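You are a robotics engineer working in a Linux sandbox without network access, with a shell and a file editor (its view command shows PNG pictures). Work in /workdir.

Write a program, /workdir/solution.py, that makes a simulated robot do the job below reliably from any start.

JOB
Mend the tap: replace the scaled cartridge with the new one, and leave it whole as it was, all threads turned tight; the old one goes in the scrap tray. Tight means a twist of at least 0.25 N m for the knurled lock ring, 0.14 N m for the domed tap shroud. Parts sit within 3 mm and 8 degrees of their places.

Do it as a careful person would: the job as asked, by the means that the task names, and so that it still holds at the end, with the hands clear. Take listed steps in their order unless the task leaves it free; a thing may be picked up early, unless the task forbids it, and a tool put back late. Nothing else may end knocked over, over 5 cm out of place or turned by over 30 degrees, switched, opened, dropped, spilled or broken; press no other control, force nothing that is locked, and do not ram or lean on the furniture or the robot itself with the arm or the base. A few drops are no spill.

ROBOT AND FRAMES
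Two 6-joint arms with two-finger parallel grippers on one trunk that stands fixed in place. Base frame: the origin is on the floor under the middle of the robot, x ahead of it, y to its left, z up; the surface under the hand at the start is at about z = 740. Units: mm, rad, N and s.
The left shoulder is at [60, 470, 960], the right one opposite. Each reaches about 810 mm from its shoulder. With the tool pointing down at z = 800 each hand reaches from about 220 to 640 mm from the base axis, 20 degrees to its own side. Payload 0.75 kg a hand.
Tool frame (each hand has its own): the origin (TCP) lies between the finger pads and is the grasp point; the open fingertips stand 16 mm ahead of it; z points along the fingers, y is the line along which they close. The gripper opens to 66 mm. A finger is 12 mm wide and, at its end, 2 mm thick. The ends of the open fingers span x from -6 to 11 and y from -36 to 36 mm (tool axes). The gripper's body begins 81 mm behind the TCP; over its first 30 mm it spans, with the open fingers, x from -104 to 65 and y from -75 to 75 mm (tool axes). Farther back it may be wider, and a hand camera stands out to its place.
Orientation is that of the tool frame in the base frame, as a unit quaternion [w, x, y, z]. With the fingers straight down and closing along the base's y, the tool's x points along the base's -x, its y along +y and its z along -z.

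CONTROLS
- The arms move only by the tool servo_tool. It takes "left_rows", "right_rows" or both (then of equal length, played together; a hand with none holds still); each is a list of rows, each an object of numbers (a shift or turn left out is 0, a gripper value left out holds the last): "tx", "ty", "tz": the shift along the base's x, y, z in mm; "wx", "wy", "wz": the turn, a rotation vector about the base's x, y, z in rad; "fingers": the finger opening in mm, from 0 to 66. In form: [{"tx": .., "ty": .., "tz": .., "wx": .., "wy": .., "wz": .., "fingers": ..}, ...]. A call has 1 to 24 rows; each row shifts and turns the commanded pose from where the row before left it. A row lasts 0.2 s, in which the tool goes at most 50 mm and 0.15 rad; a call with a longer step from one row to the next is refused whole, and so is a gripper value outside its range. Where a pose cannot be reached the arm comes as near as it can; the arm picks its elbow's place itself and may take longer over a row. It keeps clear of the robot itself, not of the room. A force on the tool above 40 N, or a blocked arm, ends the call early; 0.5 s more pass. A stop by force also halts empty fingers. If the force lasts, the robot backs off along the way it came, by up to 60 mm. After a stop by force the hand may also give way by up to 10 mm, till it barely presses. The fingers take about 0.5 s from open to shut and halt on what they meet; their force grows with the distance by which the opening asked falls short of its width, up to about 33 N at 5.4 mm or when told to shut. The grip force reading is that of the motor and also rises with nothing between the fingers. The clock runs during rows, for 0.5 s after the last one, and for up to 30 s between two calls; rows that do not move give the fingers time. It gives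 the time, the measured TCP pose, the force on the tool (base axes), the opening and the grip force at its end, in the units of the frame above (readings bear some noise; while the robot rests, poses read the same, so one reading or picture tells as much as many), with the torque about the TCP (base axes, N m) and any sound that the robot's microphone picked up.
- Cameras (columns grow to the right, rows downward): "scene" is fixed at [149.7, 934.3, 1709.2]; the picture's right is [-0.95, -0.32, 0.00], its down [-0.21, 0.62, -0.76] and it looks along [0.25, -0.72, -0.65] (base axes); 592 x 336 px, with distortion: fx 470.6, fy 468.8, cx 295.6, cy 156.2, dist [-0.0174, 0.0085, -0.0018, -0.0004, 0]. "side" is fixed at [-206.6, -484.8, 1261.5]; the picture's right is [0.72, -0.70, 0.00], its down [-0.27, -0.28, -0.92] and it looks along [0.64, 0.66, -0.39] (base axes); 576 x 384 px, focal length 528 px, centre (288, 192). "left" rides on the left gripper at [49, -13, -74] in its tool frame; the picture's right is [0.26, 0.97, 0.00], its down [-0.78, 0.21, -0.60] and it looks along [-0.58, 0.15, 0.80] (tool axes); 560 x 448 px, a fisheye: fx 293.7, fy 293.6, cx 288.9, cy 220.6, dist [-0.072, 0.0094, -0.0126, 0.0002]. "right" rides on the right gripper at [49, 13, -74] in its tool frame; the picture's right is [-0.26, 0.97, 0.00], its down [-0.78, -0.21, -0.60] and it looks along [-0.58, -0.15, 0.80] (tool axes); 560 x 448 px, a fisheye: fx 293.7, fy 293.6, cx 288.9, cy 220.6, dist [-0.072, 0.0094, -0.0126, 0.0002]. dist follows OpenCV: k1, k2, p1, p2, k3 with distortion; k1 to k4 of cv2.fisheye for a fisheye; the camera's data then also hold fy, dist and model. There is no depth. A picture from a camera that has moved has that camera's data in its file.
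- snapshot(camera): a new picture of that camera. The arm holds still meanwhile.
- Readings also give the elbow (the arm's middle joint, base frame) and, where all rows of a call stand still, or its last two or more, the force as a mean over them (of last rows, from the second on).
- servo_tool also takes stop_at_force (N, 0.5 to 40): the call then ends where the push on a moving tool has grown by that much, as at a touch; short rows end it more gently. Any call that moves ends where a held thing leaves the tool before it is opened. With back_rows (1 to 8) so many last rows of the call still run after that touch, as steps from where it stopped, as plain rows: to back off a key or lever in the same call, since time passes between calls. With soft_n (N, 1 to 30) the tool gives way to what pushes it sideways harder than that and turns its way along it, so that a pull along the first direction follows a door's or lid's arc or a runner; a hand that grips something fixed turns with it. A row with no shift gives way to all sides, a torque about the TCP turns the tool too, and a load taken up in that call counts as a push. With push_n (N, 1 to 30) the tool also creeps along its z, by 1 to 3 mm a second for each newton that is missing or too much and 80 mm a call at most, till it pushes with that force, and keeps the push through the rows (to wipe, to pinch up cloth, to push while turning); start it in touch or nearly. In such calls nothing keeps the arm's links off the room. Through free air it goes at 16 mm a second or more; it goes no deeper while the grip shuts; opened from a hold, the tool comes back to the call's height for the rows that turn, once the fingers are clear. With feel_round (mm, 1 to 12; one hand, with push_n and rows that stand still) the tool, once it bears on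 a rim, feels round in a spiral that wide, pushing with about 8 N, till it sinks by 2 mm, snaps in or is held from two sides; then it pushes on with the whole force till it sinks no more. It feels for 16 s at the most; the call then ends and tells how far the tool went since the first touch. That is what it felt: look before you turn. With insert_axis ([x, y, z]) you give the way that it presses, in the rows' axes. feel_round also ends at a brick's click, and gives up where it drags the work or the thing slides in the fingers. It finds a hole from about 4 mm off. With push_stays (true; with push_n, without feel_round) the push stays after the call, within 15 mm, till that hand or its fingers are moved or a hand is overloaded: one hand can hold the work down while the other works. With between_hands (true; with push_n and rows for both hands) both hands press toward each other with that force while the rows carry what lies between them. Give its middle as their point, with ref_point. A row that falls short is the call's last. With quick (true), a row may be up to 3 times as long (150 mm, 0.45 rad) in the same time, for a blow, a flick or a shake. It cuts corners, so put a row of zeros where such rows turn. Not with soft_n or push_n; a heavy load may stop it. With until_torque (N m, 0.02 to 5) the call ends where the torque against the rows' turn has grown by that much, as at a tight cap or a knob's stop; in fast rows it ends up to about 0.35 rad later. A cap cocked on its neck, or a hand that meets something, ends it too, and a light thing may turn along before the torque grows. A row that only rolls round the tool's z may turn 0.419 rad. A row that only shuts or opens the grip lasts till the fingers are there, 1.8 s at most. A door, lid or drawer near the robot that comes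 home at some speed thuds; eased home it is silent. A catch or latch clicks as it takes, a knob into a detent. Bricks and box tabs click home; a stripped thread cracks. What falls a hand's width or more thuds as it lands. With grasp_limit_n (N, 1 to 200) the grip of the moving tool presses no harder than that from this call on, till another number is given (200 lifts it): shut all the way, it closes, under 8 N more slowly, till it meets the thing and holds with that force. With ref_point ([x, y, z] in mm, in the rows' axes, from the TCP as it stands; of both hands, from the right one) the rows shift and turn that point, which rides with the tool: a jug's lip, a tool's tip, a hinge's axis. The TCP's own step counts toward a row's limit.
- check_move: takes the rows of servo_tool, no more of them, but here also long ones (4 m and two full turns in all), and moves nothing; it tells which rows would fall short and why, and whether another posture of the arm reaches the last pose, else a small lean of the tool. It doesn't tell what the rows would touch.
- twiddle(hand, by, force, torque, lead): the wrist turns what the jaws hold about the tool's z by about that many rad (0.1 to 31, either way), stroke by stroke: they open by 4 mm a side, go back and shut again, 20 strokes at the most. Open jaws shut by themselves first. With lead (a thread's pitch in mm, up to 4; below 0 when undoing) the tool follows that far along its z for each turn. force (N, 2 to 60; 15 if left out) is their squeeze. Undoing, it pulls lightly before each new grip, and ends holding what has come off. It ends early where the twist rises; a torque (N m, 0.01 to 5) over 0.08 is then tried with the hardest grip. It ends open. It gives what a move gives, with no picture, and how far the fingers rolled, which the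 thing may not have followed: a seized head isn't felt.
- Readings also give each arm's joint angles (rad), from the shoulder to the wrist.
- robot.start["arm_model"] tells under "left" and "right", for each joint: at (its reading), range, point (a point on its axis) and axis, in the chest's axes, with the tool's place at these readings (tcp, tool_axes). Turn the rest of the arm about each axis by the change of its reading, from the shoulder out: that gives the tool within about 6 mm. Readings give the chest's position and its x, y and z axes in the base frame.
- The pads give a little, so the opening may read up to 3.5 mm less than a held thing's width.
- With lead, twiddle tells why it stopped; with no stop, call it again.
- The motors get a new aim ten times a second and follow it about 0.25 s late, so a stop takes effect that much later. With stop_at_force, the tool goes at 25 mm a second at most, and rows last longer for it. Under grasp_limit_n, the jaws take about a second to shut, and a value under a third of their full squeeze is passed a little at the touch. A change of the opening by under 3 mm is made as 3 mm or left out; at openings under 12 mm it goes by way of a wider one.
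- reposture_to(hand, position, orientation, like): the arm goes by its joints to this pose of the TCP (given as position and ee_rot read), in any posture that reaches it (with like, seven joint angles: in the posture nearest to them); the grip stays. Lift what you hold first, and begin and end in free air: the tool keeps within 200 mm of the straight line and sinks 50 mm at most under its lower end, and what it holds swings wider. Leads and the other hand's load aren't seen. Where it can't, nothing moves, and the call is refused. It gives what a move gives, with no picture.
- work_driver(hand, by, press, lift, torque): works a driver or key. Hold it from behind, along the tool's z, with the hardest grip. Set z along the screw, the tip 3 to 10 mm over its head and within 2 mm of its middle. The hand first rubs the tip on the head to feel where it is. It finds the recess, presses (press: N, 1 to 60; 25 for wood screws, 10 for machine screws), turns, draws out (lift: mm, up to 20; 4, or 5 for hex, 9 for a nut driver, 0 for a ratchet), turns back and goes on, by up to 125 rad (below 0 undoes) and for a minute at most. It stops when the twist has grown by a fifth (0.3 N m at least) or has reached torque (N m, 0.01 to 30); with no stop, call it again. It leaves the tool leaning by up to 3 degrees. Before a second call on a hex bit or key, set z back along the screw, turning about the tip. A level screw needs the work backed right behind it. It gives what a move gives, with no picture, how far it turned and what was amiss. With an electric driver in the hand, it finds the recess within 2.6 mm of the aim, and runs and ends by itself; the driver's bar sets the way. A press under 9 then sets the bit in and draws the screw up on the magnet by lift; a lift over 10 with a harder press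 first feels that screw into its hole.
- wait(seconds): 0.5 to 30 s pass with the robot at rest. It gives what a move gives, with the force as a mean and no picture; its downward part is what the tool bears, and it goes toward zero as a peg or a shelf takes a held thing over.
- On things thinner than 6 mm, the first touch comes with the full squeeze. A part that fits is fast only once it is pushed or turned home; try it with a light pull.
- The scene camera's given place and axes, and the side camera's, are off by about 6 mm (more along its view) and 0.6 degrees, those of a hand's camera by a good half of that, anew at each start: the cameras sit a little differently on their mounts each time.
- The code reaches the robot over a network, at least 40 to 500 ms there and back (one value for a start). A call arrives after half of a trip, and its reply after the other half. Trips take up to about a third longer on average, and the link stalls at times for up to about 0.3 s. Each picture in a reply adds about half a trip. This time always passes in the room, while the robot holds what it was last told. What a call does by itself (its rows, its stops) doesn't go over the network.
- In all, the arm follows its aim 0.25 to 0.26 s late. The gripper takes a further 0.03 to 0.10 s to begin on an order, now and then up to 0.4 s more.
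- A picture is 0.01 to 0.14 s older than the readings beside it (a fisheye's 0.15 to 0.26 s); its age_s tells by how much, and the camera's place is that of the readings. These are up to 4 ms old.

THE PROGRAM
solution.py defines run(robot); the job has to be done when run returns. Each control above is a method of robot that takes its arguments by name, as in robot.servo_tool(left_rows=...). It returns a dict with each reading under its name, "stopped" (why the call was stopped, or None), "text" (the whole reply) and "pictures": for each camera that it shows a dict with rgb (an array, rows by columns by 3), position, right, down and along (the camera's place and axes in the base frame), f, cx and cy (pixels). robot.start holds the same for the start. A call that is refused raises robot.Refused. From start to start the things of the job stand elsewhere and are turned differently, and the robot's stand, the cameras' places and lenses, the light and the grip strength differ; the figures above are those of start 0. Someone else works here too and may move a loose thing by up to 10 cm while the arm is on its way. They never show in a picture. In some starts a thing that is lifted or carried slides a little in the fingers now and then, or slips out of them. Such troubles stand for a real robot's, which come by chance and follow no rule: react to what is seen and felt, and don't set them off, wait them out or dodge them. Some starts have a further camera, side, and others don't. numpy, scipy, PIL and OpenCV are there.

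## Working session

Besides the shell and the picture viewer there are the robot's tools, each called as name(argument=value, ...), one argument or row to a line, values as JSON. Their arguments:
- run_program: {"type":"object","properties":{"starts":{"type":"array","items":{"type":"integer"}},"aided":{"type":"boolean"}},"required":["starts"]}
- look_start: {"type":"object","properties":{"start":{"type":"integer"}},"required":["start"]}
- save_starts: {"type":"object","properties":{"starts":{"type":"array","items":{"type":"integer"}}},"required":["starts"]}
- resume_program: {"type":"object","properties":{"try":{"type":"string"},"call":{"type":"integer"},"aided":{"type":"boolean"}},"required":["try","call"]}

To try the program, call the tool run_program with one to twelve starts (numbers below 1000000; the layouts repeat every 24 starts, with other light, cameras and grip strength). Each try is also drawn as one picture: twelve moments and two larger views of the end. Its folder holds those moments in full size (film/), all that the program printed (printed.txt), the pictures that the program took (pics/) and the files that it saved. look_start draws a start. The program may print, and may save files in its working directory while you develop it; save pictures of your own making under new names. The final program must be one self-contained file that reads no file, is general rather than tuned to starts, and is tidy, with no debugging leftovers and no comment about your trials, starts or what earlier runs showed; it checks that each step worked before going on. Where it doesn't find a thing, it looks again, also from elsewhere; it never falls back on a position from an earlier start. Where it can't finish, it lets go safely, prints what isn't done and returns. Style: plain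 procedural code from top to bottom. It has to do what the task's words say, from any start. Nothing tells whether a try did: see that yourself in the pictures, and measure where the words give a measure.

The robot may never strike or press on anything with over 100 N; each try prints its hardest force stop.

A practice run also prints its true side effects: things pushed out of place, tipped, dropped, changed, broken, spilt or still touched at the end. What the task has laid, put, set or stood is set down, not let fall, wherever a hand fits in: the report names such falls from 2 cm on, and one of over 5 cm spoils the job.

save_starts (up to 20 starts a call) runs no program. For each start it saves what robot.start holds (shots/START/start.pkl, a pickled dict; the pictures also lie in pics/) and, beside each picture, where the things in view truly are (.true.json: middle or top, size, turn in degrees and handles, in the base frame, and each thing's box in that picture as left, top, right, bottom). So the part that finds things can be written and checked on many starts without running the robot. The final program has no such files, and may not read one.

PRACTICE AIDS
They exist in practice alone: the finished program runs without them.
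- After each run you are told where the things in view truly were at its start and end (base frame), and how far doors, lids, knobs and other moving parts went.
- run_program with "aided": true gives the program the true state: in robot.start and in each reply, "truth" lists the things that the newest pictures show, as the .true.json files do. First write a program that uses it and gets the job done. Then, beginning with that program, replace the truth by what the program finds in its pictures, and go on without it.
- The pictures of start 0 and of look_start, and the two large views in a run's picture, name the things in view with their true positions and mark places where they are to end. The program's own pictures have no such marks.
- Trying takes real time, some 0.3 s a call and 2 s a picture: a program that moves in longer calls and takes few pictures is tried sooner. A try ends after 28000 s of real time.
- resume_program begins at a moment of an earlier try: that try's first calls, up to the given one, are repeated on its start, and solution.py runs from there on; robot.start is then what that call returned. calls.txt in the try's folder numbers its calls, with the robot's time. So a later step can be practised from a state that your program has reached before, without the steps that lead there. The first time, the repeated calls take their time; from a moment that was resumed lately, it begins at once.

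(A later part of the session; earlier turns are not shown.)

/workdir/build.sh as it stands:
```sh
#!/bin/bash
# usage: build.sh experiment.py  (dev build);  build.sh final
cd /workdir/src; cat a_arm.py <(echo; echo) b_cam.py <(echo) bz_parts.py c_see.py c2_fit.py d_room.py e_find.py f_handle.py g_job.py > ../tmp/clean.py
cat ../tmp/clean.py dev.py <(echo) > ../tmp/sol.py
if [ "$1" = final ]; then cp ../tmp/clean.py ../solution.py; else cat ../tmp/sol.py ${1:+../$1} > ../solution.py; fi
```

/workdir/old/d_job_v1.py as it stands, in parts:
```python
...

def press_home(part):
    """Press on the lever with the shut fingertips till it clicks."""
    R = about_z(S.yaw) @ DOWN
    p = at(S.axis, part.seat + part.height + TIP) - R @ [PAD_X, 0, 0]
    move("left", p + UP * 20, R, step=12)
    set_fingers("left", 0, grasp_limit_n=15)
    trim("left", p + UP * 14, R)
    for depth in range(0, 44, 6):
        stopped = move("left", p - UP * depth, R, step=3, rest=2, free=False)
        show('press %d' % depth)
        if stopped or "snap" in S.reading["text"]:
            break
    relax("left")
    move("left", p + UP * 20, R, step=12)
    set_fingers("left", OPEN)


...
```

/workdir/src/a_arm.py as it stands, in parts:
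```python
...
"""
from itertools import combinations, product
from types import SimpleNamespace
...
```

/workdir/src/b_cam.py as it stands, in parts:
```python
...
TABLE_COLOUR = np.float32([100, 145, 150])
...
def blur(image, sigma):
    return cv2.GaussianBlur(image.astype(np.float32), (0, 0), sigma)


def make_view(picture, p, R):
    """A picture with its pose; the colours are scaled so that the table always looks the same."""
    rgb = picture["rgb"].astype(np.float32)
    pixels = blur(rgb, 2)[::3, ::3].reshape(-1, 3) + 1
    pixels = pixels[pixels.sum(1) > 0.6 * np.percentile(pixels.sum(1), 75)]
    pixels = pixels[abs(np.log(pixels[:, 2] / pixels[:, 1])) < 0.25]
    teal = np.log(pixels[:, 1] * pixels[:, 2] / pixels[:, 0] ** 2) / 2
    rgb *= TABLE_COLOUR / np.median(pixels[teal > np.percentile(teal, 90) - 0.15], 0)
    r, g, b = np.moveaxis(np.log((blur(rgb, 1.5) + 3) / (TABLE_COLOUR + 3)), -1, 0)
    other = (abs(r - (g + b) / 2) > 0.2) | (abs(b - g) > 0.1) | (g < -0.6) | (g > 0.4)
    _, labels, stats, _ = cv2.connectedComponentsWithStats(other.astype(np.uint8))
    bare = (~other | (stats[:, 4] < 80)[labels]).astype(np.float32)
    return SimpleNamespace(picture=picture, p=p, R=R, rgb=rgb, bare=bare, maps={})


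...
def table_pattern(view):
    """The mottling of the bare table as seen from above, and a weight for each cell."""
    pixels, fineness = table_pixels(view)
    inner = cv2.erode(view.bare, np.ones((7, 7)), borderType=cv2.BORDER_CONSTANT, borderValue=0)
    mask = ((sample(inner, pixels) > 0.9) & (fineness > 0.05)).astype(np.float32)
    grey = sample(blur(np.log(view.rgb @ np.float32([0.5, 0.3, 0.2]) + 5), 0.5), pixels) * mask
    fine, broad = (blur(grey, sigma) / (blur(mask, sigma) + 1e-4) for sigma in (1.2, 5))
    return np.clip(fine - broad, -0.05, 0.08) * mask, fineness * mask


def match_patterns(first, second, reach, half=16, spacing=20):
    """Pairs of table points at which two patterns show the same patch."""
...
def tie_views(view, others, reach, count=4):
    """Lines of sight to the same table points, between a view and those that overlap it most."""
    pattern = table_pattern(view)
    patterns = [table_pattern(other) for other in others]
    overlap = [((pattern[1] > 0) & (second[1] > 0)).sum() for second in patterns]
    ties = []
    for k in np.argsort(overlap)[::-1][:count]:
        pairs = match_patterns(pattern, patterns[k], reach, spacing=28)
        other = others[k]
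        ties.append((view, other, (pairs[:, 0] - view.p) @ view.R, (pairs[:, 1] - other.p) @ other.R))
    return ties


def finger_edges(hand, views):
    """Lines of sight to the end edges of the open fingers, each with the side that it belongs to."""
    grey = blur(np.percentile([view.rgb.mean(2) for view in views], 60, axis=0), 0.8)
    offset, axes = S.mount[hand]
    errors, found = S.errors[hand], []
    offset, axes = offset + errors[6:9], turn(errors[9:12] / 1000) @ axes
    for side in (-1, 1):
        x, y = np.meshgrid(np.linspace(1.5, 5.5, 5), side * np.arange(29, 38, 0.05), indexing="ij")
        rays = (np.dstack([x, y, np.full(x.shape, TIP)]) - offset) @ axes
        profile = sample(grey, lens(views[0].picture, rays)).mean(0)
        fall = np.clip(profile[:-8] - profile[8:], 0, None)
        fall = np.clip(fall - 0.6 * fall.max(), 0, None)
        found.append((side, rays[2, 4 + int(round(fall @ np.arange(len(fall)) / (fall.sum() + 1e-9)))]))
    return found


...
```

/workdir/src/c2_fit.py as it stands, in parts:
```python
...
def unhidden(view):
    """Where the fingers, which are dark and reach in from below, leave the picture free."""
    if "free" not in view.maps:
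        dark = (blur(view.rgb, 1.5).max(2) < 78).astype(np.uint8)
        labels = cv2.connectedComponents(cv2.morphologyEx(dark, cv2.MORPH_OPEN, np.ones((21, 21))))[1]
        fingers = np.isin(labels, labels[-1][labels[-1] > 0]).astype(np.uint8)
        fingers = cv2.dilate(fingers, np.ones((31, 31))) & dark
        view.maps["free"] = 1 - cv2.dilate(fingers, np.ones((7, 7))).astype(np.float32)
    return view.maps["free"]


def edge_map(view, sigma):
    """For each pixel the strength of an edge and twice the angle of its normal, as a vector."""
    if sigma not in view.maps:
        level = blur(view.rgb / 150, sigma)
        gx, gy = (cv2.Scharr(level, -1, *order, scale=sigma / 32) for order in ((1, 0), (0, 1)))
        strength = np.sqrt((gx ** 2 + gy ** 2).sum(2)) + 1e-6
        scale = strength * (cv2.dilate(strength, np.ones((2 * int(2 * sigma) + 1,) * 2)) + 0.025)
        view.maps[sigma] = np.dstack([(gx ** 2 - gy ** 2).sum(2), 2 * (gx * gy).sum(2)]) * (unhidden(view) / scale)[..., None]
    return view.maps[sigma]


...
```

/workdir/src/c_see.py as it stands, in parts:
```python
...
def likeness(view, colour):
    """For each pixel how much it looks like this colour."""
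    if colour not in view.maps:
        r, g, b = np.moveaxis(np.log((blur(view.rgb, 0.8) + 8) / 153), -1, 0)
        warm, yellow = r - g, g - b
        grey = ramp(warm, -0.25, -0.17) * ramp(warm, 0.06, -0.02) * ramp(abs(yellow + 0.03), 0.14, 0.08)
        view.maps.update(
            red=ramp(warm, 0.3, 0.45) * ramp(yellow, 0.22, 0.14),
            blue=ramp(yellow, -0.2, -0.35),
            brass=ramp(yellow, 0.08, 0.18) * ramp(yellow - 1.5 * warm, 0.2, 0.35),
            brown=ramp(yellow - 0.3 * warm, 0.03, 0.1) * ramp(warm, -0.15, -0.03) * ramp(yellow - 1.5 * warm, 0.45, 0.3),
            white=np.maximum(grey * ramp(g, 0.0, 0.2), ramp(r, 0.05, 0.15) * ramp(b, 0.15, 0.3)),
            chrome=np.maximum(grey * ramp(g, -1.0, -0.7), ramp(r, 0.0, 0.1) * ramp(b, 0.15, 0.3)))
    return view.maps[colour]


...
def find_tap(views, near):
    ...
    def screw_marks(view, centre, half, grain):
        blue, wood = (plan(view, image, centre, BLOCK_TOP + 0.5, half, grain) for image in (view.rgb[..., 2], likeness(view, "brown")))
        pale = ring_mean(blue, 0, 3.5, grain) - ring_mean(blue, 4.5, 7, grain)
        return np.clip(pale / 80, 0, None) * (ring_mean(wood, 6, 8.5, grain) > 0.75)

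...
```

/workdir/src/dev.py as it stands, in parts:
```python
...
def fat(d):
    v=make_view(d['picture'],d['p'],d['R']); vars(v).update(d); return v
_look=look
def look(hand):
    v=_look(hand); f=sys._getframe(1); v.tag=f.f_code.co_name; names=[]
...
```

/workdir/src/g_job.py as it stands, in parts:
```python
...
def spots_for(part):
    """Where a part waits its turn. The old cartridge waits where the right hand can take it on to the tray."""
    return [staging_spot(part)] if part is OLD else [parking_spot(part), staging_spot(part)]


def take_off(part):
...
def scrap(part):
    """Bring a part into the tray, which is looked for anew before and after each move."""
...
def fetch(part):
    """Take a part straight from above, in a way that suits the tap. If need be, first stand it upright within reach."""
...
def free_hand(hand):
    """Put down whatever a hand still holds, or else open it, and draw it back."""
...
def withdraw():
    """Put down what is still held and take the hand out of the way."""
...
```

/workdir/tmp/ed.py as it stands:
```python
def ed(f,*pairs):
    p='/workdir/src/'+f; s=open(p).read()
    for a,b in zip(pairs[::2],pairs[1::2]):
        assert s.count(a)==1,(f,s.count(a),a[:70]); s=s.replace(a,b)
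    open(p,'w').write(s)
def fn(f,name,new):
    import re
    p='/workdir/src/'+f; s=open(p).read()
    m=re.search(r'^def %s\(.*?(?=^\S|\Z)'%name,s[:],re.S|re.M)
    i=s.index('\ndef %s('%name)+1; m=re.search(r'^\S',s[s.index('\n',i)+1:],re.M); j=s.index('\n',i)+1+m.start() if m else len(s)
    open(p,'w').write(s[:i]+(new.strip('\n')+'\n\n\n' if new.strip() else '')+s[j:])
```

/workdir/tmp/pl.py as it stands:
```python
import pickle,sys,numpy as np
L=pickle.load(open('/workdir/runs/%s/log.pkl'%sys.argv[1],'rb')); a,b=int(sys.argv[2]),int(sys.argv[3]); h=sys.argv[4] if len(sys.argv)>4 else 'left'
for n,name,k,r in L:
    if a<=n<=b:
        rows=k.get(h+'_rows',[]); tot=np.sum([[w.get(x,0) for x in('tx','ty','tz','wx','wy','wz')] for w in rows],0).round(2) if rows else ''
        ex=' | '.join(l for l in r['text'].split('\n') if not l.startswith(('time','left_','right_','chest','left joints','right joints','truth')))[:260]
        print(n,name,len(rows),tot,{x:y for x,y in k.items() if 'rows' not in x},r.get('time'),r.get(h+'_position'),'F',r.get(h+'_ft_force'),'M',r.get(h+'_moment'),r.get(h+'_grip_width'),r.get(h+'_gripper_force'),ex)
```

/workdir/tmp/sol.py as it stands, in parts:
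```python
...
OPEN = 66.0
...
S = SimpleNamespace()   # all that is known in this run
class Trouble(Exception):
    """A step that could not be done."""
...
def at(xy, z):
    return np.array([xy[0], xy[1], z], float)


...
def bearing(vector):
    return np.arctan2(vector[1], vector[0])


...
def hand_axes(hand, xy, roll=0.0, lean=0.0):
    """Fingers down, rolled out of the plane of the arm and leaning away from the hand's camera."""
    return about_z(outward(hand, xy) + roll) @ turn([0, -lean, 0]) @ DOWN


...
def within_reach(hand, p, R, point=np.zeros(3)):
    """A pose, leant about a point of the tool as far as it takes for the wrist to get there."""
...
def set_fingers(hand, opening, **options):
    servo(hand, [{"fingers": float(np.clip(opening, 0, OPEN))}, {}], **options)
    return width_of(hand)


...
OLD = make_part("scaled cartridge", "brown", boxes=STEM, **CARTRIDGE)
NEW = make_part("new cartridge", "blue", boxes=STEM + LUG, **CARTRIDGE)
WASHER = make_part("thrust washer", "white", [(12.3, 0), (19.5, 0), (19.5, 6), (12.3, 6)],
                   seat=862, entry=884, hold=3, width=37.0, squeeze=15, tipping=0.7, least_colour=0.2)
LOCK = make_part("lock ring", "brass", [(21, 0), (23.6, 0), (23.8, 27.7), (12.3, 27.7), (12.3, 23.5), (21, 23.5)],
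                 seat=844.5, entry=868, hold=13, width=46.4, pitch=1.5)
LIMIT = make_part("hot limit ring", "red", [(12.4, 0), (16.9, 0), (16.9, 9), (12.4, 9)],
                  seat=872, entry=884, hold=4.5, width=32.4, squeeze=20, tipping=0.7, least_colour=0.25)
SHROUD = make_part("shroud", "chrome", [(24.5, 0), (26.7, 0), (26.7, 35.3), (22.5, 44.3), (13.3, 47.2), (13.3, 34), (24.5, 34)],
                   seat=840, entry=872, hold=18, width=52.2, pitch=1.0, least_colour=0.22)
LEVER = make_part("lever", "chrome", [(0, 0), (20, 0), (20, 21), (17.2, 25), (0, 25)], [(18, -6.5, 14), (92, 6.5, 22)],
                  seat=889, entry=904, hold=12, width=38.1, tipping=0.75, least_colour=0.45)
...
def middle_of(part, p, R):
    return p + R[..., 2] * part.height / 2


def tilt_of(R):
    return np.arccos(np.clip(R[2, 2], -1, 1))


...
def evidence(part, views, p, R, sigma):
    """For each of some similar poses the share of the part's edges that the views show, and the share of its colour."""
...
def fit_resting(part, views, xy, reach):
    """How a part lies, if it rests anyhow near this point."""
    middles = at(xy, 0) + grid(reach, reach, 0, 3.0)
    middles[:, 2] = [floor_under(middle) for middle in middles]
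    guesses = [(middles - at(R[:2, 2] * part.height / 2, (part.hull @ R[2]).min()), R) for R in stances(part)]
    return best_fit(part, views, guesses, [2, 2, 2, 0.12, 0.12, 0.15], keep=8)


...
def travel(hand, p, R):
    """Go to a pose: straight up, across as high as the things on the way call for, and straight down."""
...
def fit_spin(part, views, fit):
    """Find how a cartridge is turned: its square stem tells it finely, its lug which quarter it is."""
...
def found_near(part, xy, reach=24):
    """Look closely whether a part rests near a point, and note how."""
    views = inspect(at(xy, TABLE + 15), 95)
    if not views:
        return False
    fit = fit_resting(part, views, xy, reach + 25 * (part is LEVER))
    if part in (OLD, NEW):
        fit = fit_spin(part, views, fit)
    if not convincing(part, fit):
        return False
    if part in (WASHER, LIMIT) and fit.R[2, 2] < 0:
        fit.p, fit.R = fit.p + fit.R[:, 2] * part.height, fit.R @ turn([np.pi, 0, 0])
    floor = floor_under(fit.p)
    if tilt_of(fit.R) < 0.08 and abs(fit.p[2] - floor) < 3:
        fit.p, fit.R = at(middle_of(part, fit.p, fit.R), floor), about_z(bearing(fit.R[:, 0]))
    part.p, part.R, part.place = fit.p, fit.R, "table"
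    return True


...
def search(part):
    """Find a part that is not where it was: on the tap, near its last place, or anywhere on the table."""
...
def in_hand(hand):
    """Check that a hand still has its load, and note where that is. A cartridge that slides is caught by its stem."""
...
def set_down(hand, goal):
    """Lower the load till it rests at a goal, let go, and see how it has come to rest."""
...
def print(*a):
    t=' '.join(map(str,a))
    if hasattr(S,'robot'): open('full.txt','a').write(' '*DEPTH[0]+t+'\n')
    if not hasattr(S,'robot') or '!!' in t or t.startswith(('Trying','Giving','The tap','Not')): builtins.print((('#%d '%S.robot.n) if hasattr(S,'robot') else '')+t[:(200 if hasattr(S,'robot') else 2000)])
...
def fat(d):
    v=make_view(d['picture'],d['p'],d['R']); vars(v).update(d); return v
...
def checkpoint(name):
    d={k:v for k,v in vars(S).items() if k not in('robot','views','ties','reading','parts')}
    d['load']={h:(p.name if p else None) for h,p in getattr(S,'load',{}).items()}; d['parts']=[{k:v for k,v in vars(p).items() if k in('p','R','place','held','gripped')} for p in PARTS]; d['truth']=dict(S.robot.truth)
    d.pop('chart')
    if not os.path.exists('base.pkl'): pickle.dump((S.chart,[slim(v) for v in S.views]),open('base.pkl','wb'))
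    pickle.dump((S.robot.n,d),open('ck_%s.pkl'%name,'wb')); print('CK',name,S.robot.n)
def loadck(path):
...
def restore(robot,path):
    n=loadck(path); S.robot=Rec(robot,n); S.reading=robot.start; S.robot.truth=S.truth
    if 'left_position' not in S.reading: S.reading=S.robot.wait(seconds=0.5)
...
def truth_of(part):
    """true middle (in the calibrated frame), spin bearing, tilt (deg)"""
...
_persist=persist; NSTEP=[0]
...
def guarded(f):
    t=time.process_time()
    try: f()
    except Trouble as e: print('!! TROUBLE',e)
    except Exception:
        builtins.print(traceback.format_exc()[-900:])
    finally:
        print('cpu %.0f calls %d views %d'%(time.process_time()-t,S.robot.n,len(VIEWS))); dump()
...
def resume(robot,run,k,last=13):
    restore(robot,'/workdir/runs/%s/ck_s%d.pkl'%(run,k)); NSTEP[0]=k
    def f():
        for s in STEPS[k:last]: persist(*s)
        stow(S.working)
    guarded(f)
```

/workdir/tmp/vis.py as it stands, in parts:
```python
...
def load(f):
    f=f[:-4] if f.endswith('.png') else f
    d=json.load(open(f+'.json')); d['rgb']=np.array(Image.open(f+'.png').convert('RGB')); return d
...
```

```bash
cd /workdir/tmp && grep -n "\.rgb" ../src/*.py && cat > e5.py <<'EOF'
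from ed import *
ed('a_arm.py','from itertools import','from heapq import nlargest\nfrom itertools import')
ed('b_cam.py', '''    """A picture with its pose; the colours are scaled so that the table always looks the same."""
    rgb = picture["rgb"].astype(np.float32)
    pixels = blur(rgb, 2)[::3, ::3].reshape(-1, 3) + 1''', '''    """A picture with its pose, where it shows the bare table, and the gains that make the table always look the same."""
    pixels = blur(picture["rgb"], 2)[::3, ::3].reshape(-1, 3) + 1''',
'''    rgb *= TABLE_COLOUR / np.median(pixels[teal > np.percentile(teal, 90) - 0.15], 0)
    r, g, b = np.moveaxis(np.log((blur(rgb, 1.5) + 3) / (TABLE_COLOUR + 3)), -1, 0)''', '''    gains = TABLE_COLOUR / np.median(pixels[teal > np.percentile(teal, 90) - 0.15], 0)
    r, g, b = np.moveaxis(np.log((blur(picture["rgb"] * gains, 1.5) + 3) / (TABLE_COLOUR + 3)), -1, 0)''',
'''R=R, rgb=rgb, bare=bare, maps={})
''', '''R=R, gains=gains, bare=bare, maps={})


def colours(view):
    return view.picture["rgb"] * view.gains
''', 'np.log(view.rgb @','np.log(colours(view) @', '[view.rgb.mean(2) for','[colours(view).mean(2) for',
'''    patterns = [table_pattern(other) for other in others]
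    overlap = [((pattern[1] > 0) & (second[1] > 0)).sum() for second in patterns]
    ties = []
    for k in np.argsort(overlap)[::-1][:count]:
        pairs = match_patterns(pattern, patterns[k], reach, spacing=28)
        other = others[k]
''', '''    candidates, ties = ((other, table_pattern(other)) for other in others), []
    for other, second in nlargest(count, candidates, key=lambda candidate: np.count_nonzero(pattern[1] * candidate[1][1])):
        pairs = match_patterns(pattern, second, reach, spacing=28)
''')
ed('c_see.py','blur(view.rgb, 0.8)','blur(colours(view), 0.8)','(view.rgb[..., 2],','(colours(view)[..., 2],')
ed('c2_fit.py','blur(view.rgb, 1.5)','blur(colours(view), 1.5)','blur(view.rgb / 150','blur(colours(view) / 150')
ed('dev.py',"vars(v).update(d); return v","vars(v).update(d)\n    if not hasattr(S,'robot') and not os.environ.get('LEAN'): v.rgb=colours(v)\n    return v")
EOF
python3 e5.py && cd .. && ./build.sh && cd tmp && time LEAN=1 python3 m1.py
```

```text
../src/b_cam.py:91:    grey = sample(blur(np.log(view.rgb @ np.float32([0.5, 0.3, 0.2]) + 5), 0.5), pixels) * mask
../src/b_cam.py:145:    grey = blur(np.percentile([view.rgb.mean(2) for view in views], 60, axis=0), 0.8)
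../src/c2_fit.py:5:        dark = (blur(view.rgb, 1.5).max(2) < 78).astype(np.uint8)
../src/c2_fit.py:16:        level = blur(view.rgb / 150, sigma)
../src/c_see.py:16:        r, g, b = np.moveaxis(np.log((blur(view.rgb, 0.8) + 8) / 153), -1, 0)
../src/c_see.py:75:        blue, wood = (plan(view, image, centre, BLOCK_TOP + 0.5, half, grain) for image in (view.rgb[..., 2], likeness(view, "brown")))
import 82 82
views 119 110
finish 168 130
[476.9  140.65]
block 175 176
(array([481.  , 143.74]), np.float64(0.013894782173124877))
tap 176 176
(array([ 490., -131.]), np.float64(1.5707963267948966))
tray 206 206
[array([338, 116])]
sight 223 223
fit 256 256
real	0m18.514s
user	0m19.584s
sys	0m0.805s
```

```bash
cd /workdir/tmp && cat mv.py && python3 mv.py 028_start56:0,1,2 -- "(0,0,560,448)" 1 3
```

```text
from off import *
import sys
# mv.py run:idx,idx run:idx ... -- crop scale cols
a=sys.argv[1:]; k=a.index('--'); crop=eval(a[k+1]); sc=float(a[k+2]); cols=int(a[k+3]); ims=[]
for spec in a[:k]:
    run,sel=spec.split(':'); run=sorted(glob.glob('/workdir/runs/'+run+'*'))[0].split('/')[-1]
    V=pickle.load(open('/workdir/runs/%s/views.pkl'%run,'rb'))
    for i in eval('[%s]'%sel):
        v=fat(V[i]); ims.append(label(cv2.resize(u8(v.rgb[crop[1]:crop[3],crop[0]:crop[2]]),None,fx=sc,fy=sc,interpolation=cv2.INTER_CUBIC),'%s:%d %s'%(run,i,v.tag)))
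tile(ims,cols,'/workdir/tmp/a.png')
```

View /workdir/tmp/a.png

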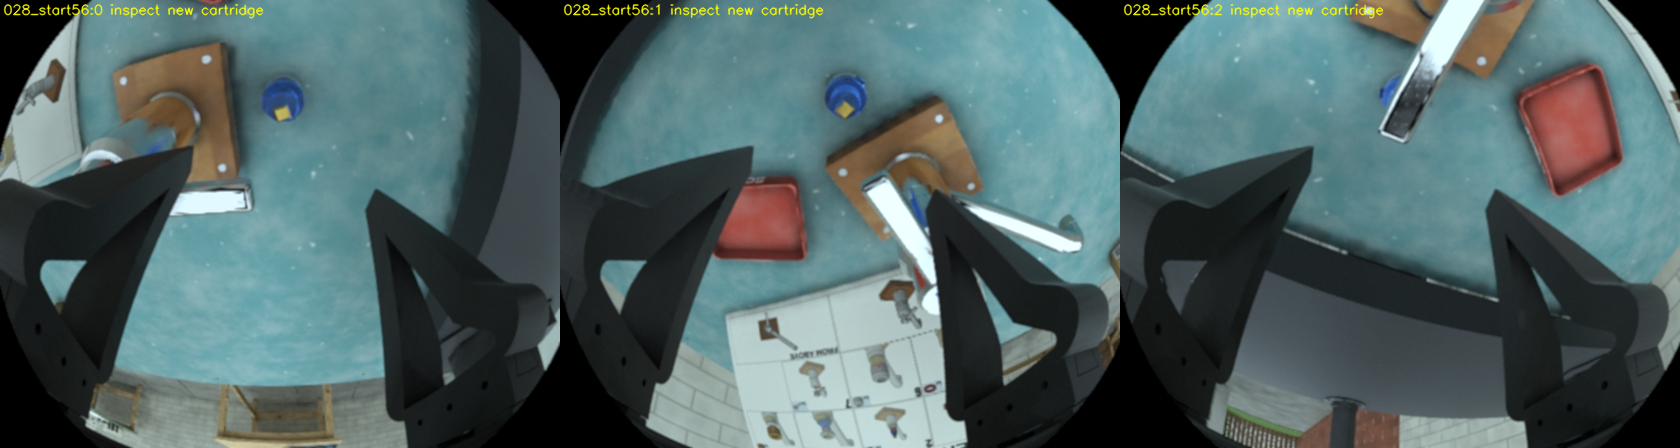

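```bash
cd /workdir/tmp && cat > e6.py <<'EOF'
from ed import *
ed('e_find.py', '''    fit = fit_resting(part, views, xy, reach + 25 * (part is LEVER))
    if part in (OLD, NEW):
        fit = fit_spin(part, views, fit)
''', '''    fit = fit_resting(part, views, xy, reach + 25 * (part is LEVER))
    shown = [evidence(part, [view], fit.p, fit.R, 1).sum() for view in views]
    if min(shown) < 0.5 * np.median(shown):
        views.pop(np.argmin(shown))
        fit = fit_resting(part, views, middle_of(part, fit.p, fit.R), 9)
    if part in (OLD, NEW):
        fit = fit_spin(part, views, fit)
''', '''    """Look closely whether a part rests near a point, and note how."""''', '''    """Look closely whether a part rests near a point, and note how. A picture in which something hides it is left out."""''')
EOF
python3 e6.py && cd .. && ./build.sh && cd tmp && cat > t20.py <<'EOF'
import sol
from sol import *
loadck('/workdir/runs/028_start56/ck_s0.pkl')
V=[fat(v) for v in pickle.load(open('/workdir/runs/028_start56/views.pkl','rb'))[:3]]
sol.inspect=lambda *a:list(V)
c=sol.convincing
def cv(part,fit): print(fit.edges,fit.colour,fit.p); return c(part,fit)
sol.convincing=cv
print(found_near(NEW,(358,120)),NEW.p,np.degrees(bearing(NEW.R[:,0])))
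EOF
python3 t20.py; cat > f1.py <<'EOF'
def run(robot): resume(robot,'028_start59',7,9)
EOF
cd ..; ./build.sh tmp/f1.py; grep "CK s7" runs/028_start59/full.txt
```

```text
0.41283415471659357 0.8681439711792205 [358.53 120.9  741.81]
True [358.16 120.37 740.  ] 104.05395748847735
CK s7 316
```

resume_program(
  try="028_start59",
  call=316,
  aided=true,
)

```text
start 59: the program ran to its end; ended at 890 s after 141 calls; force stops 0; side effects: none; picture: runs/029_start59/film.png
truly, at the start (base frame, mm): new cartridge middle [325.0, 108.0, 779.0], turned -164.0 degrees; domed tap shroud middle [470.0, 135.0, 864.0], turned -90.0 degrees; tap lever middle [434.0, 135.0, 902.0], turned -90.0 degrees; scrap tray top [475.0, -140.0, 744.0], turned -90.0 degrees; scrap tray middle [475.0, -140.0, 751.0], turned -90.0 degrees
truly, at the end (base frame, mm): new cartridge middle [468.0, 135.0, 865.0], turned -89.0 degrees; thrust washer middle [470.0, 135.0, 865.0], turned -88.0 degrees; hot limit ring middle [346.0, 392.0, 744.0], turned -105.0 degrees; knurled lock ring middle [300.0, 212.0, 754.0], turned 159.0 degrees; domed tap shroud middle [373.0, 293.0, 764.0], turned 156.0 degrees; tap lever middle [411.0, 545.0, 752.0], turned -78.0 degrees; scaled cartridge middle [478.0, -140.0, 783.0], turned 103.0 degrees; scrap tray top [475.0, -140.0, 744.0], turned -90.0 degrees; scrap tray middle [475.0, -140.0, 751.0], turned -90.0 degrees
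```

```bash
cd /workdir; cut -c1-190 runs/029_start59/full.txt; python3 tmp/pl.py 029_start59 350 400 | cut -c1-190
```

```text
CK s7 316
put_on(new cartridge) #316
 take_off(new cartridge) #316
 found_near(new cartridge, [337. 113. 740.], 9) #316
  fit found_near new cartridge v2 OK e 0.47 c 0.89 mid [337.1 113.2 779.1] tilt 0.3 moved [-0.   0.2  0.1] | true d [-0.3  0.1 -0.1] tilt 0 dyaw -1
 pick_up(new cartridge, left lean 0.00 cost 0.2) #328
  fit locate new cartridge v3 OK e 0.49 c 0.94 mid [337.3 113.1 779. ] tilt 0.0 moved [ 0.2 -0.1  0. ] | true d [-0.5  0.2 -0. ] tilt 0 dyaw -1
 fit see_load new cartridge v4 OK e 0.45 c 0.62 mid [481.3 143.8 906.7] tilt 0.1 moved [ 1.  -1.   0.3] | true d [-0.8 -0.1  0.3] tilt 0 dyaw -0
 fit see_load new cartridge v5 OK e 0.45 c 0.63 mid [481.  143.8 901.9] tilt 0.3 moved [-0.1  0.2 -0. ] | true d [-0.5 -0.   0.1] tilt 1 dyaw -0
 sink(new cartridge, [482. 143. 881.], R) #351
  -> False z-seat 29.6
 draw_off(new cartridge) #354
 fit see_load new cartridge v6 OK e 0.44 c 0.63 mid [481.5 143.6 906.4] tilt 0.4 moved [0.1 0.1 0.1] | true d [-0.9  0.1  0.6] tilt 1 dyaw -0
 fit see_load new cartridge v7 OK e 0.45 c 0.62 mid [481.1 143.9 901.2] tilt 0.7 moved [ 0.  -0.  -0.1] | true d [-0.6 -0.2 -0.2] tilt 0 dyaw -0
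 sink(new cartridge, [482. 143. 881.], R) #370
  -> True z-seat -0.6
 press_home(new cartridge, 25) #388
 fit found_on_tap new cartridge v10 OK e 0.43 c 0.84 mid [481.  143.9 864.6] tilt 0.2 moved [-0.1  0.1 -0.4] | true d [-0.4 -0.1  0.4] tilt 0 dyaw 1
CK s8 416
put_on(thrust washer) #416
 take_off(thrust washer) #416
 pick_up(thrust washer, left lean 0.00 cost 0.0) #416
  fit locate thrust washer v11 OK e 0.73 c 0.85 mid [451.1 379.5 743. ] tilt 0.0 moved [-0.1  0.1  0. ] | true d [-0.4 -0.2 -0. ] tilt 0
 fit see_load thrust washer v12 OK e 0.46 c 0.45 mid [481.4 144.7 916.6] tilt 0.7 moved [ 0.3 -0.2  0.1] | true d [-0.4 -1.  -0.6] tilt 0
 fit see_load thrust washer v13 OK e 0.52 c 0.42 mid [481.2 143.5 893.5] tilt 0.6 moved [ 0.2  0.2 -0. ] | true d [-0.1 -0.7 -0.5] tilt 1
 sink(thrust washer, [484. 143. 879.], R) #437
  -> True z-seat 0.1
 fit found_on_tap thrust washer v16 OK e 0.41 c 0.39 mid [480.6 143.9 864.6] tilt 0.1 moved [-0.4  0.1 -0.4] | true d [ 0.4 -0.1  0.4] tilt 0
cpu 20 calls 457 views 17 mem 160
350 servo_tool 1 [0 0 0 0 0 0] {} 702.7 [471.2, 137.9, 920.6] F [5.1, -3.1, -0.4] M [0.03, 0.1, 0.09] 22.4 32.9 
351 snapshot 0  {'camera': 'left'} None None F None M None None None taken
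352 servo_tool 6 [ 8.000e-02  4.800e-01 -1.401e+01  1.000e-02  1.000e-02  0.000e+00] {} 705.9 [472.8, 136.5, 916.6] F [-0.8, 0.5, 2.3] M [0.05, 0.12, 0.11] 22.4 32.7 
353 servo_tool 6 [ 0.01 -0.01 -4.    0.    0.    0.01] {} 707.7 [472.9, 136.3, 914.1] F [2.0, -1.3, 2.7] M [0.04, 0.07, -0.11] 22.4 33.1 
354 servo_tool 6 [ 0.06  0.05 -2.48 -0.   -0.   -0.01] {} 709.6 [473.3, 136.1, 913.2] F [7.6, -5.5, 9.7] M [0.06, 0.09, 0.09] 22.4 33.1 
355 servo_tool 7 [ 4.660e+00 -3.600e-01  4.038e+01 -3.000e-02 -3.000e-02  0.000e+00] {} 711.6 [472.4, 137.0, 934.2] F [-3.2, 2.4, -4.3] M [-0.12, -0.08, 0.03] 22.4 33.1 
356 servo_tool 2 [-3.91 -3.61 -6.85  0.02  0.02 -0.01] {} 712.7 [470.4, 136.7, 938.9] F [-11.3, 9.5, -3.7] M [-0.09, -0.05, -0.01] 22.4 33.0 
357 servo_tool 4 [ 1.220e+00  6.760e+00 -1.814e+01  1.000e-02  2.000e-02  2.000e-02] {} 714.1 [471.1, 135.8, 926.9] F [1.5, -1.1, 3.3] M [0.07, 0.09, -0.1] 22.4 32.6 
358 servo_tool 2 [-0.53  0.99  2.92  0.01 -0.   -0.01] {} 715.2 [470.0, 138.6, 925.2] F [-9.3, 6.5, -1.5] M [-0.14, -0.05, 0.05] 22.4 33.1 
359 servo_tool 2 [ 0.5  -1.91  1.63 -0.01 -0.01 -0.  ] {} 716.3 [471.5, 137.5, 925.0] F [-1.5, 0.7, 1.6] M [0.05, 0.1, 0.03] 22.4 33.4 
360 servo_tool 1 [0 0 0 0 0 0] {} 717.1 [471.5, 137.5, 925.0] F [-1.0, 0.1, 0.4] M [0.06, 0.12, 0.03] 22.4 33.1 
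361 snapshot 0  {'camera': 'left'} None None F None M None None None taken
362 servo_tool 2 [ -0.02   2.19 -13.38   0.     0.02   0.  ] {} 719.5 [471.0, 136.9, 916.6] F [1.7, -0.8, 3.1] M [0.11, 0.01, 0.12] 22.4 32.9 
363 servo_tool 2 [ 2.59 -2.17  8.62 -0.01 -0.01  0.01] {} 720.5 [471.9, 136.5, 919.5] F [-13.3, 9.4, -3.6] M [-0.12, -0.04, -0.06] 22.4 33.2 
364 servo_tool 2 [-1.32  0.81  0.51  0.01  0.    0.  ] {} 721.6 [472.3, 136.8, 919.8] F [2.8, -2.5, 0.8] M [0.02, 0.12, -0.01] 22.4 33.3 
365 servo_tool 2 [-0.7   0.22  0.47  0.    0.    0.  ] {} 722.7 [472.4, 136.9, 919.0] F [7.4, -6.6, 1.5] M [0.02, 0.14, -0.02] 22.4 32.6 
366 servo_tool 2 [-0.84  0.35  0.09  0.    0.   -0.  ] {} 723.8 [470.7, 138.4, 919.0] F [1.5, -2.1, -0.1] M [0.02, 0.02, -0.05] 22.4 33.0 
367 servo_tool 2 [ 0.38 -1.14  0.09 -0.01 -0.    0.  ] {} 724.8 [471.2, 137.9, 920.0] F [-0.6, 1.1, -0.5] M [0.05, 0.09, -0.12] 22.4 32.9 
368 servo_tool 2 [ 0.28 -0.52  0.35 -0.   -0.   -0.01] {} 725.9 [471.4, 137.8, 920.0] F [-5.0, 3.1, -1.7] M [-0.06, -0.04, -0.1] 22.4 32.7 
369 servo_tool 1 [0 0 0 0 0 0] {} 726.7 [471.4, 137.8, 920.0] F [-4.7, 3.2, -1.7] M [-0.05, -0.03, -0.12] 22.4 33.3 
370 snapshot 0  {'camera': 'left'} None None F None M None None None taken
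371 servo_tool 6 [-2.86 -1.3  -2.23 -0.01 -0.02 -0.01] {} 729.9 [471.8, 138.7, 911.4] F [13.5, -10.4, -0.8] M [0.1, 0.04, 0.06] 22.4 32.6 
372 servo_tool 6 [-1.240e+00  2.100e-01 -2.421e+01  2.000e-02  3.000e-02  0.000e+00] {} 731.7 [471.4, 137.7, 900.3] F [1.3, -1.3, 4.2] M [0.05, 0.1, 0.11] 22.4 32.9 
373 servo_tool 6 [  0.59   0.65 -11.1    0.    -0.     0.  ] {} 733.6 [471.7, 137.8, 898.3] F [2.8, -0.3, 12.6] M [0.27, 0.34, -0.07] 22.4 32.9 
374 servo_tool 6 [-0.55 -0.68 -1.98  0.   -0.   -0.  ] {} 735.4 [473.2, 136.6, 897.5] F [1.1, -0.4, 12.8] M [0.25, 0.31, 0.08] 22.4 32.4 
375 servo_tool 8 [-1.7   2.53 -9.33  0.01  0.02  0.  ] {} 737.7 [472.9, 136.8, 893.2] F [4.5, -3.1, 15.1] M [0.16, 0.09, -0.08] 22.4 32.7 
376 servo_tool 8 [ 3.01  3.82 -4.25 -0.    0.    0.01] {} 740.0 [473.0, 136.9, 892.0] F [-3.0, 1.8, 14.5] M [0.04, -0.24, -0.11] 22.4 32.6 
377 servo_tool 8 [-0.61 -0.74 -1.2   0.   -0.   -0.  ] {} 742.2 [473.0, 136.9, 892.0] F [-0.7, 0.1, 19.1] M [0.27, 0.07, 0.05] 22.4 33.0 
378 servo_tool 9 [-2.17  1.09 -4.2   0.01  0.01  0.07] {} 744.7 [473.2, 137.3, 891.0] F [-2.6, 2.4, 17.0] M [0.03, -0.33, -0.41] 22.4 33.1 
379 servo_tool 9 [-2.71 -3.31 -1.04  0.   -0.   -0.01] {} 747.1 [473.2, 137.3, 891.0] F [-1.6, 3.5, 19.1] M [-0.1, -0.18, -0.3] 22.4 32.9 
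380 servo_tool 9 [-0.05 -0.07  0.04 -0.01 -0.   -0.13] {} 749.6 [473.2, 137.1, 889.3] F [4.8, -3.9, 20.2] M [0.14, 0.06, 0.25] 22.4 33.1 
381 servo_tool 9 [ 0.07 -0.05 -1.73 -0.   -0.    0.  ] {} 752.1 [473.2, 137.1, 889.2] F [-5.5, 4.0, 16.9] M [-0.09, -0.27, 0.13] 22.4 33.0 
382 servo_tool 10 [-2.11  1.65 -7.14  0.01  0.02  0.07] {} 754.8 [473.0, 137.0, 887.6] F [5.6, -3.5, 26.4] M [0.19, 0.01, -0.21] 22.4 33.2 
383 servo_tool 10 [ 0.36  0.81 -1.56  0.    0.   -0.01] {} 757.4 [472.8, 136.9, 886.7] F [5.3, -2.8, 23.9] M [0.15, -0.02, -0.09] 22.4 33.0 
384 servo_tool 12 [-1.85  2.31 -7.86  0.01  0.01  0.  ] {} 760.5 [472.6, 137.2, 883.2] F [7.5, -5.0, 27.8] M [0.18, -0.04, -0.05] 22.4 32.9 
385 servo_tool 12 [ 0.29  0.31 -0.02 -0.   -0.    0.  ] {} 763.5 [472.4, 137.3, 883.1] F [-3.9, 3.1, 23.8] M [-0.03, -0.31, -0.02] 22.4 33.3 
386 servo_tool 3 [ 1.318e+01 -8.050e+00  4.166e+01 -6.000e-02 -8.000e-02  1.000e-02] {} 764.8 [472.3, 137.3, 883.0] F [-7.9, 5.7, -2.3] M [-0.13, -0.18, -0.12] 22.4 33.4 
387 servo_tool 2 [0 0 0 0 0 0] {} 766.1 [473.3, 136.6, 883.0] F [2.4, -1.7, 1.1] M [0.06, 0.12, -0.08] 44.4 0.0 
388 servo_tool 6 [ 1.000e-01 -1.600e-01  6.789e+01 -2.000e-02 -2.000e-02 -1.000e-02] {} 768.0 [473.1, 137.4, 941.5] F [-1.1, 1.2, -4.8] M [-0.1, -0.08, -0.07] 44.4 0.0 
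389 servo_tool 7 [ 2.1   4.38 -4.93  0.03  0.07  0.58] {} 770.0 [474.4, 140.8, 948.7] F [-13.1, 8.7, -3.3] M [-0.04, -0.16, -0.09] 44.4 0.1 
390 servo_tool 2 [0 0 0 0 0 0] {'grasp_limit_n': 15} 773.1 [475.0, 140.7, 950.1] F [-12.6, 10.3, -3.6] M [-0.08, -0.11, -0.03] 0.0 25.5 
391 servo_tool 2 [-5.000e+00 -2.100e+00 -1.322e+01  1.000e-02  0.000e+00 -2.000e-02] {} 774.2 [473.4, 142.0, 932.8] F [10.0, -6.8, 2.4] M [0.03, 0.12, 0.06] 0.0 25.3 
392 servo_tool 2 [ 0.49 -1.84  5.32 -0.01 -0.   -0.  ] {} 775.2 [471.5, 141.7, 935.0] F [-6.5, 4.8, -3.8] M [0.03, -0.14, 0.11] 0.0 26.2 
393 servo_tool 2 [ 1.98 -1.78  3.33 -0.01 -0.01 -0.  ] {} 776.3 [474.1, 137.8, 941.0] F [-11.1, 7.4, -2.7] M [-0.03, -0.14, 0.12] 0.0 25.9 
394 servo_tool 2 [-0.79  1.78 -3.39  0.01  0.    0.01] {} 777.3 [474.0, 138.0, 937.3] F [-1.8, 1.6, -2.1] M [-0.05, -0.1, -0.07] 0.0 25.6 
395 servo_tool 2 [-0.08  0.93  0.99  0.    0.    0.  ] {} 778.4 [473.8, 138.1, 937.3] F [7.4, -5.7, 1.1] M [0.06, 0.05, 0.05] 0.0 26.1 
396 servo_tool 2 [ 0.12  0.7   0.69  0.   -0.    0.  ] {} 779.4 [473.5, 140.2, 937.5] F [3.1, -2.3, -1.4] M [0.1, 0.06, 0.03] 0.0 26.0 
397 servo_tool 2 [ 0.69 -1.23  0.65 -0.01 -0.   -0.01] {} 780.5 [473.8, 138.3, 937.7] F [0.5, -1.5, -0.9] M [0.17, 0.06, 0.1] 0.0 25.4 
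398 servo_tool 6 [-2.960e+00 -6.100e-01 -2.242e+01  2.000e-02  1.000e-02  1.000e-02] {} 782.3 [474.5, 139.3, 926.3] F [2.6, -1.3, 4.0] M [-0.01, 0.12, -0.05] 0.0 26.2 
399 servo_tool 6 [ 0.   -0.01 -2.    0.   -0.    0.  ] {} 784.2 [474.4, 139.2, 922.8] F [7.9, -4.7, 8.1] M [0.07, 0.19, -0.09] 0.0 25.9 
400 servo_tool 7 [-2.16  1.67 -7.16  0.01  0.02 -0.  ] {} 786.3 [474.3, 139.3, 922.9] F [0.3, 1.4, 5.6] M [-0.14, -0.1, -0.11] 0.0 25.6 
```

```bash
cd /workdir/tmp && cat > e7.py <<'EOF'
from ed import *
ed('g_job.py','''efforts = [(0, 0), (6, 0), (9, 0.06), (9, -0.06), (14, 0), (19, 0), (24, 0)]''','''efforts = [(0, 0), (6, 0), (9, 0.06), (9, -0.06), (15, 0), (21, 0), (26, 0), (31, 0)]''',
'''def press_home(part, most):
    """Press on the top of a part with the shut fingertips, till it snaps in or bears this force."""''','''def press_home(part):
    """Press on the top of a part with the shut fingertips, harder and harder, till it snaps in or bears a firm push."""''',
'range(0, most + 1, 5)','range(0, 37, 6)','press_home(part, 35 if part is LEVER else 25)','press_home(part)')
EOF
python3 e7.py
cat > fdrop_base.py <<'EOF'
def drop_once(part,rng,lean=None,where=None):
    fetch(part); hand='left'
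    a=at(part.p,0); b=at(S.axis,0); xy=where if where is not None else a+(b-a)*rng.uniform(0.1,0.6)
    lean=rng.uniform(0,0.8) if lean is None else lean
    R=hand_axes(hand,xy,rng.uniform(-1.5,1.5),lean); p=at(xy,rng.uniform(870,930))
    p,R=within_reach(hand,p,R); travel(hand,p,R); in_hand(hand); set_fingers(hand,OPEN); S.reading=S.robot.wait(seconds=2)
    raise Trouble('dropped on purpose')
def cycle(part,rng,**k):
    n0=S.robot.n; print('=== DROP',part.name)
    try: drop_once(part,rng,**k)
    except Trouble as e: print('!! ',e)
    def back(part):
        if part is OLD: return scrap(part)
        take_off(part); fetch(part); set_down('left',spots_for(part)[0])
    try:
        free_hand(S.working); search(part); t=truth_of(part)
        print('!! found',part.name,middle_of(part,part.p,part.R).round(),'tilt %.0f'%np.degrees(tilt_of(part.R)),'true',t and (t[0].round(),t[2]))
        _persist(back,part); t=truth_of(part); print('!! recovered',part.name,S.robot.n-n0,t and t[2]); return True
    except Trouble as e:
        print('!! FAILED',part.name,e); withdraw(); return False
def drops(robot,run,k,seed,parts):
    restore(robot,'/workdir/runs/%s/ck_s%d.pkl'%(run,k)); rng=np.random.default_rng(seed)
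    def f():
        bad=set()
        for i,part in enumerate(parts):
            if part.name in bad: continue
            checkpoint('d%d'%i)
            if not cycle(part,rng): bad.add(part.name)
    guarded(f)
EOF
cat fdrop_base.py > f1.py; cat >> f1.py <<'EOF'
def run(robot): drops(robot,'028_start59',7,1,[NEW,LOCK,SHROUD,NEW,LOCK,SHROUD,LEVER,LIMIT,WASHER])
EOF
cd ..; ./build.sh tmp/f1.py
```

```text
(no output)
```

resume_program(
  try="028_start59",
  call=316,
  aided=true,
)

```text
start 59: the program ran to its end; ended at 3323 s after 1462 calls; force stops 0; side effects: tap lock was dropped, not set down; tap shroud was dropped, not set down; tap cartridge was dropped, not set down; picture: runs/030_start59/film.png
truly, at the start (base frame, mm): new cartridge middle [325.0, 108.0, 779.0], turned -164.0 degrees; domed tap shroud middle [470.0, 135.0, 864.0], turned -90.0 degrees; tap lever middle [434.0, 135.0, 902.0], turned -90.0 degrees; scrap tray top [475.0, -140.0, 744.0], turned -90.0 degrees; scrap tray middle [475.0, -140.0, 751.0], turned -90.0 degrees
truly, at the end (base frame, mm): 
#340 !!  dropped on purpose
#405 !! found new cartridge [385. 150. 757.] tilt 92 true (array([384., 149., 756.]), 90)
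#478 !! recovered new cartridge 162 0
#498 !!  dropped on purpose
#567 !! found lock ring [355. 269. 763.] tilt 90 true (array([355., 269., 763.]), 90)
#626 !! recovered lock ring 148 0
#644 !!  dropped on purpose
#721 !! found shroud [689. 318. 767.] tilt 90 true (array([690., 319., 767.]), 90)
#814 !! recovered shroud 188 0
#839 !!  dropped on purpose
#872 !! found new cartridge [559. 409. 757.] tilt 91 true (array([560., 409., 757.]), 90)
#933 !! recovered new cartridge 119 0
#956 !!  dropped on purpose
#1021 !! found lock ring [339.  91. 755.] tilt 179 true (array([340.,  91., 754.]), 180)
#1146 !! recovered lock ring 213 0
#1161 !!  dropped on purpose
#1238 !! found shroud [402. 512. 770.] tilt 115 true (array([402., 513., 769.]), 114)
#1329 !! recovered shroud 183 0
#1353 !!  dropped on purpose
#1421 !! found lever [462. 244. 752.] tilt 178 true (array([454., 279., 752.]), 180)
#1421 Trying again: no hand can take hold of the lever.
#1435 Trying again: no hand can take hold of the lever.
#1449 Trying again: no hand can take hold of the lever.
#1463 Trying again: no hand can take hold of the lever.
#1477 Trying again: no hand can take hold of the lever.
#1491 Trying again: no hand can take hold of the lever.
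#1506 Trying again: no hand can take hold of the lever.
#1506 !! FAILED lever no hand can take hold of the lever
#1525 !!  dropped on purpose
#1592 !! found hot limit ring [445. 358. 749.] tilt 15 true (array([445., 358., 749.]), 15)
#1643 !! recovered hot limit ring 131 0
#1660 !!  dropped on purpose
#1728 !! found thrust washer [555. 299. 743.] tilt 0 true (array([468., 281., 912.]), 35)
#1778 !! recovered thrust washer 135 180
```

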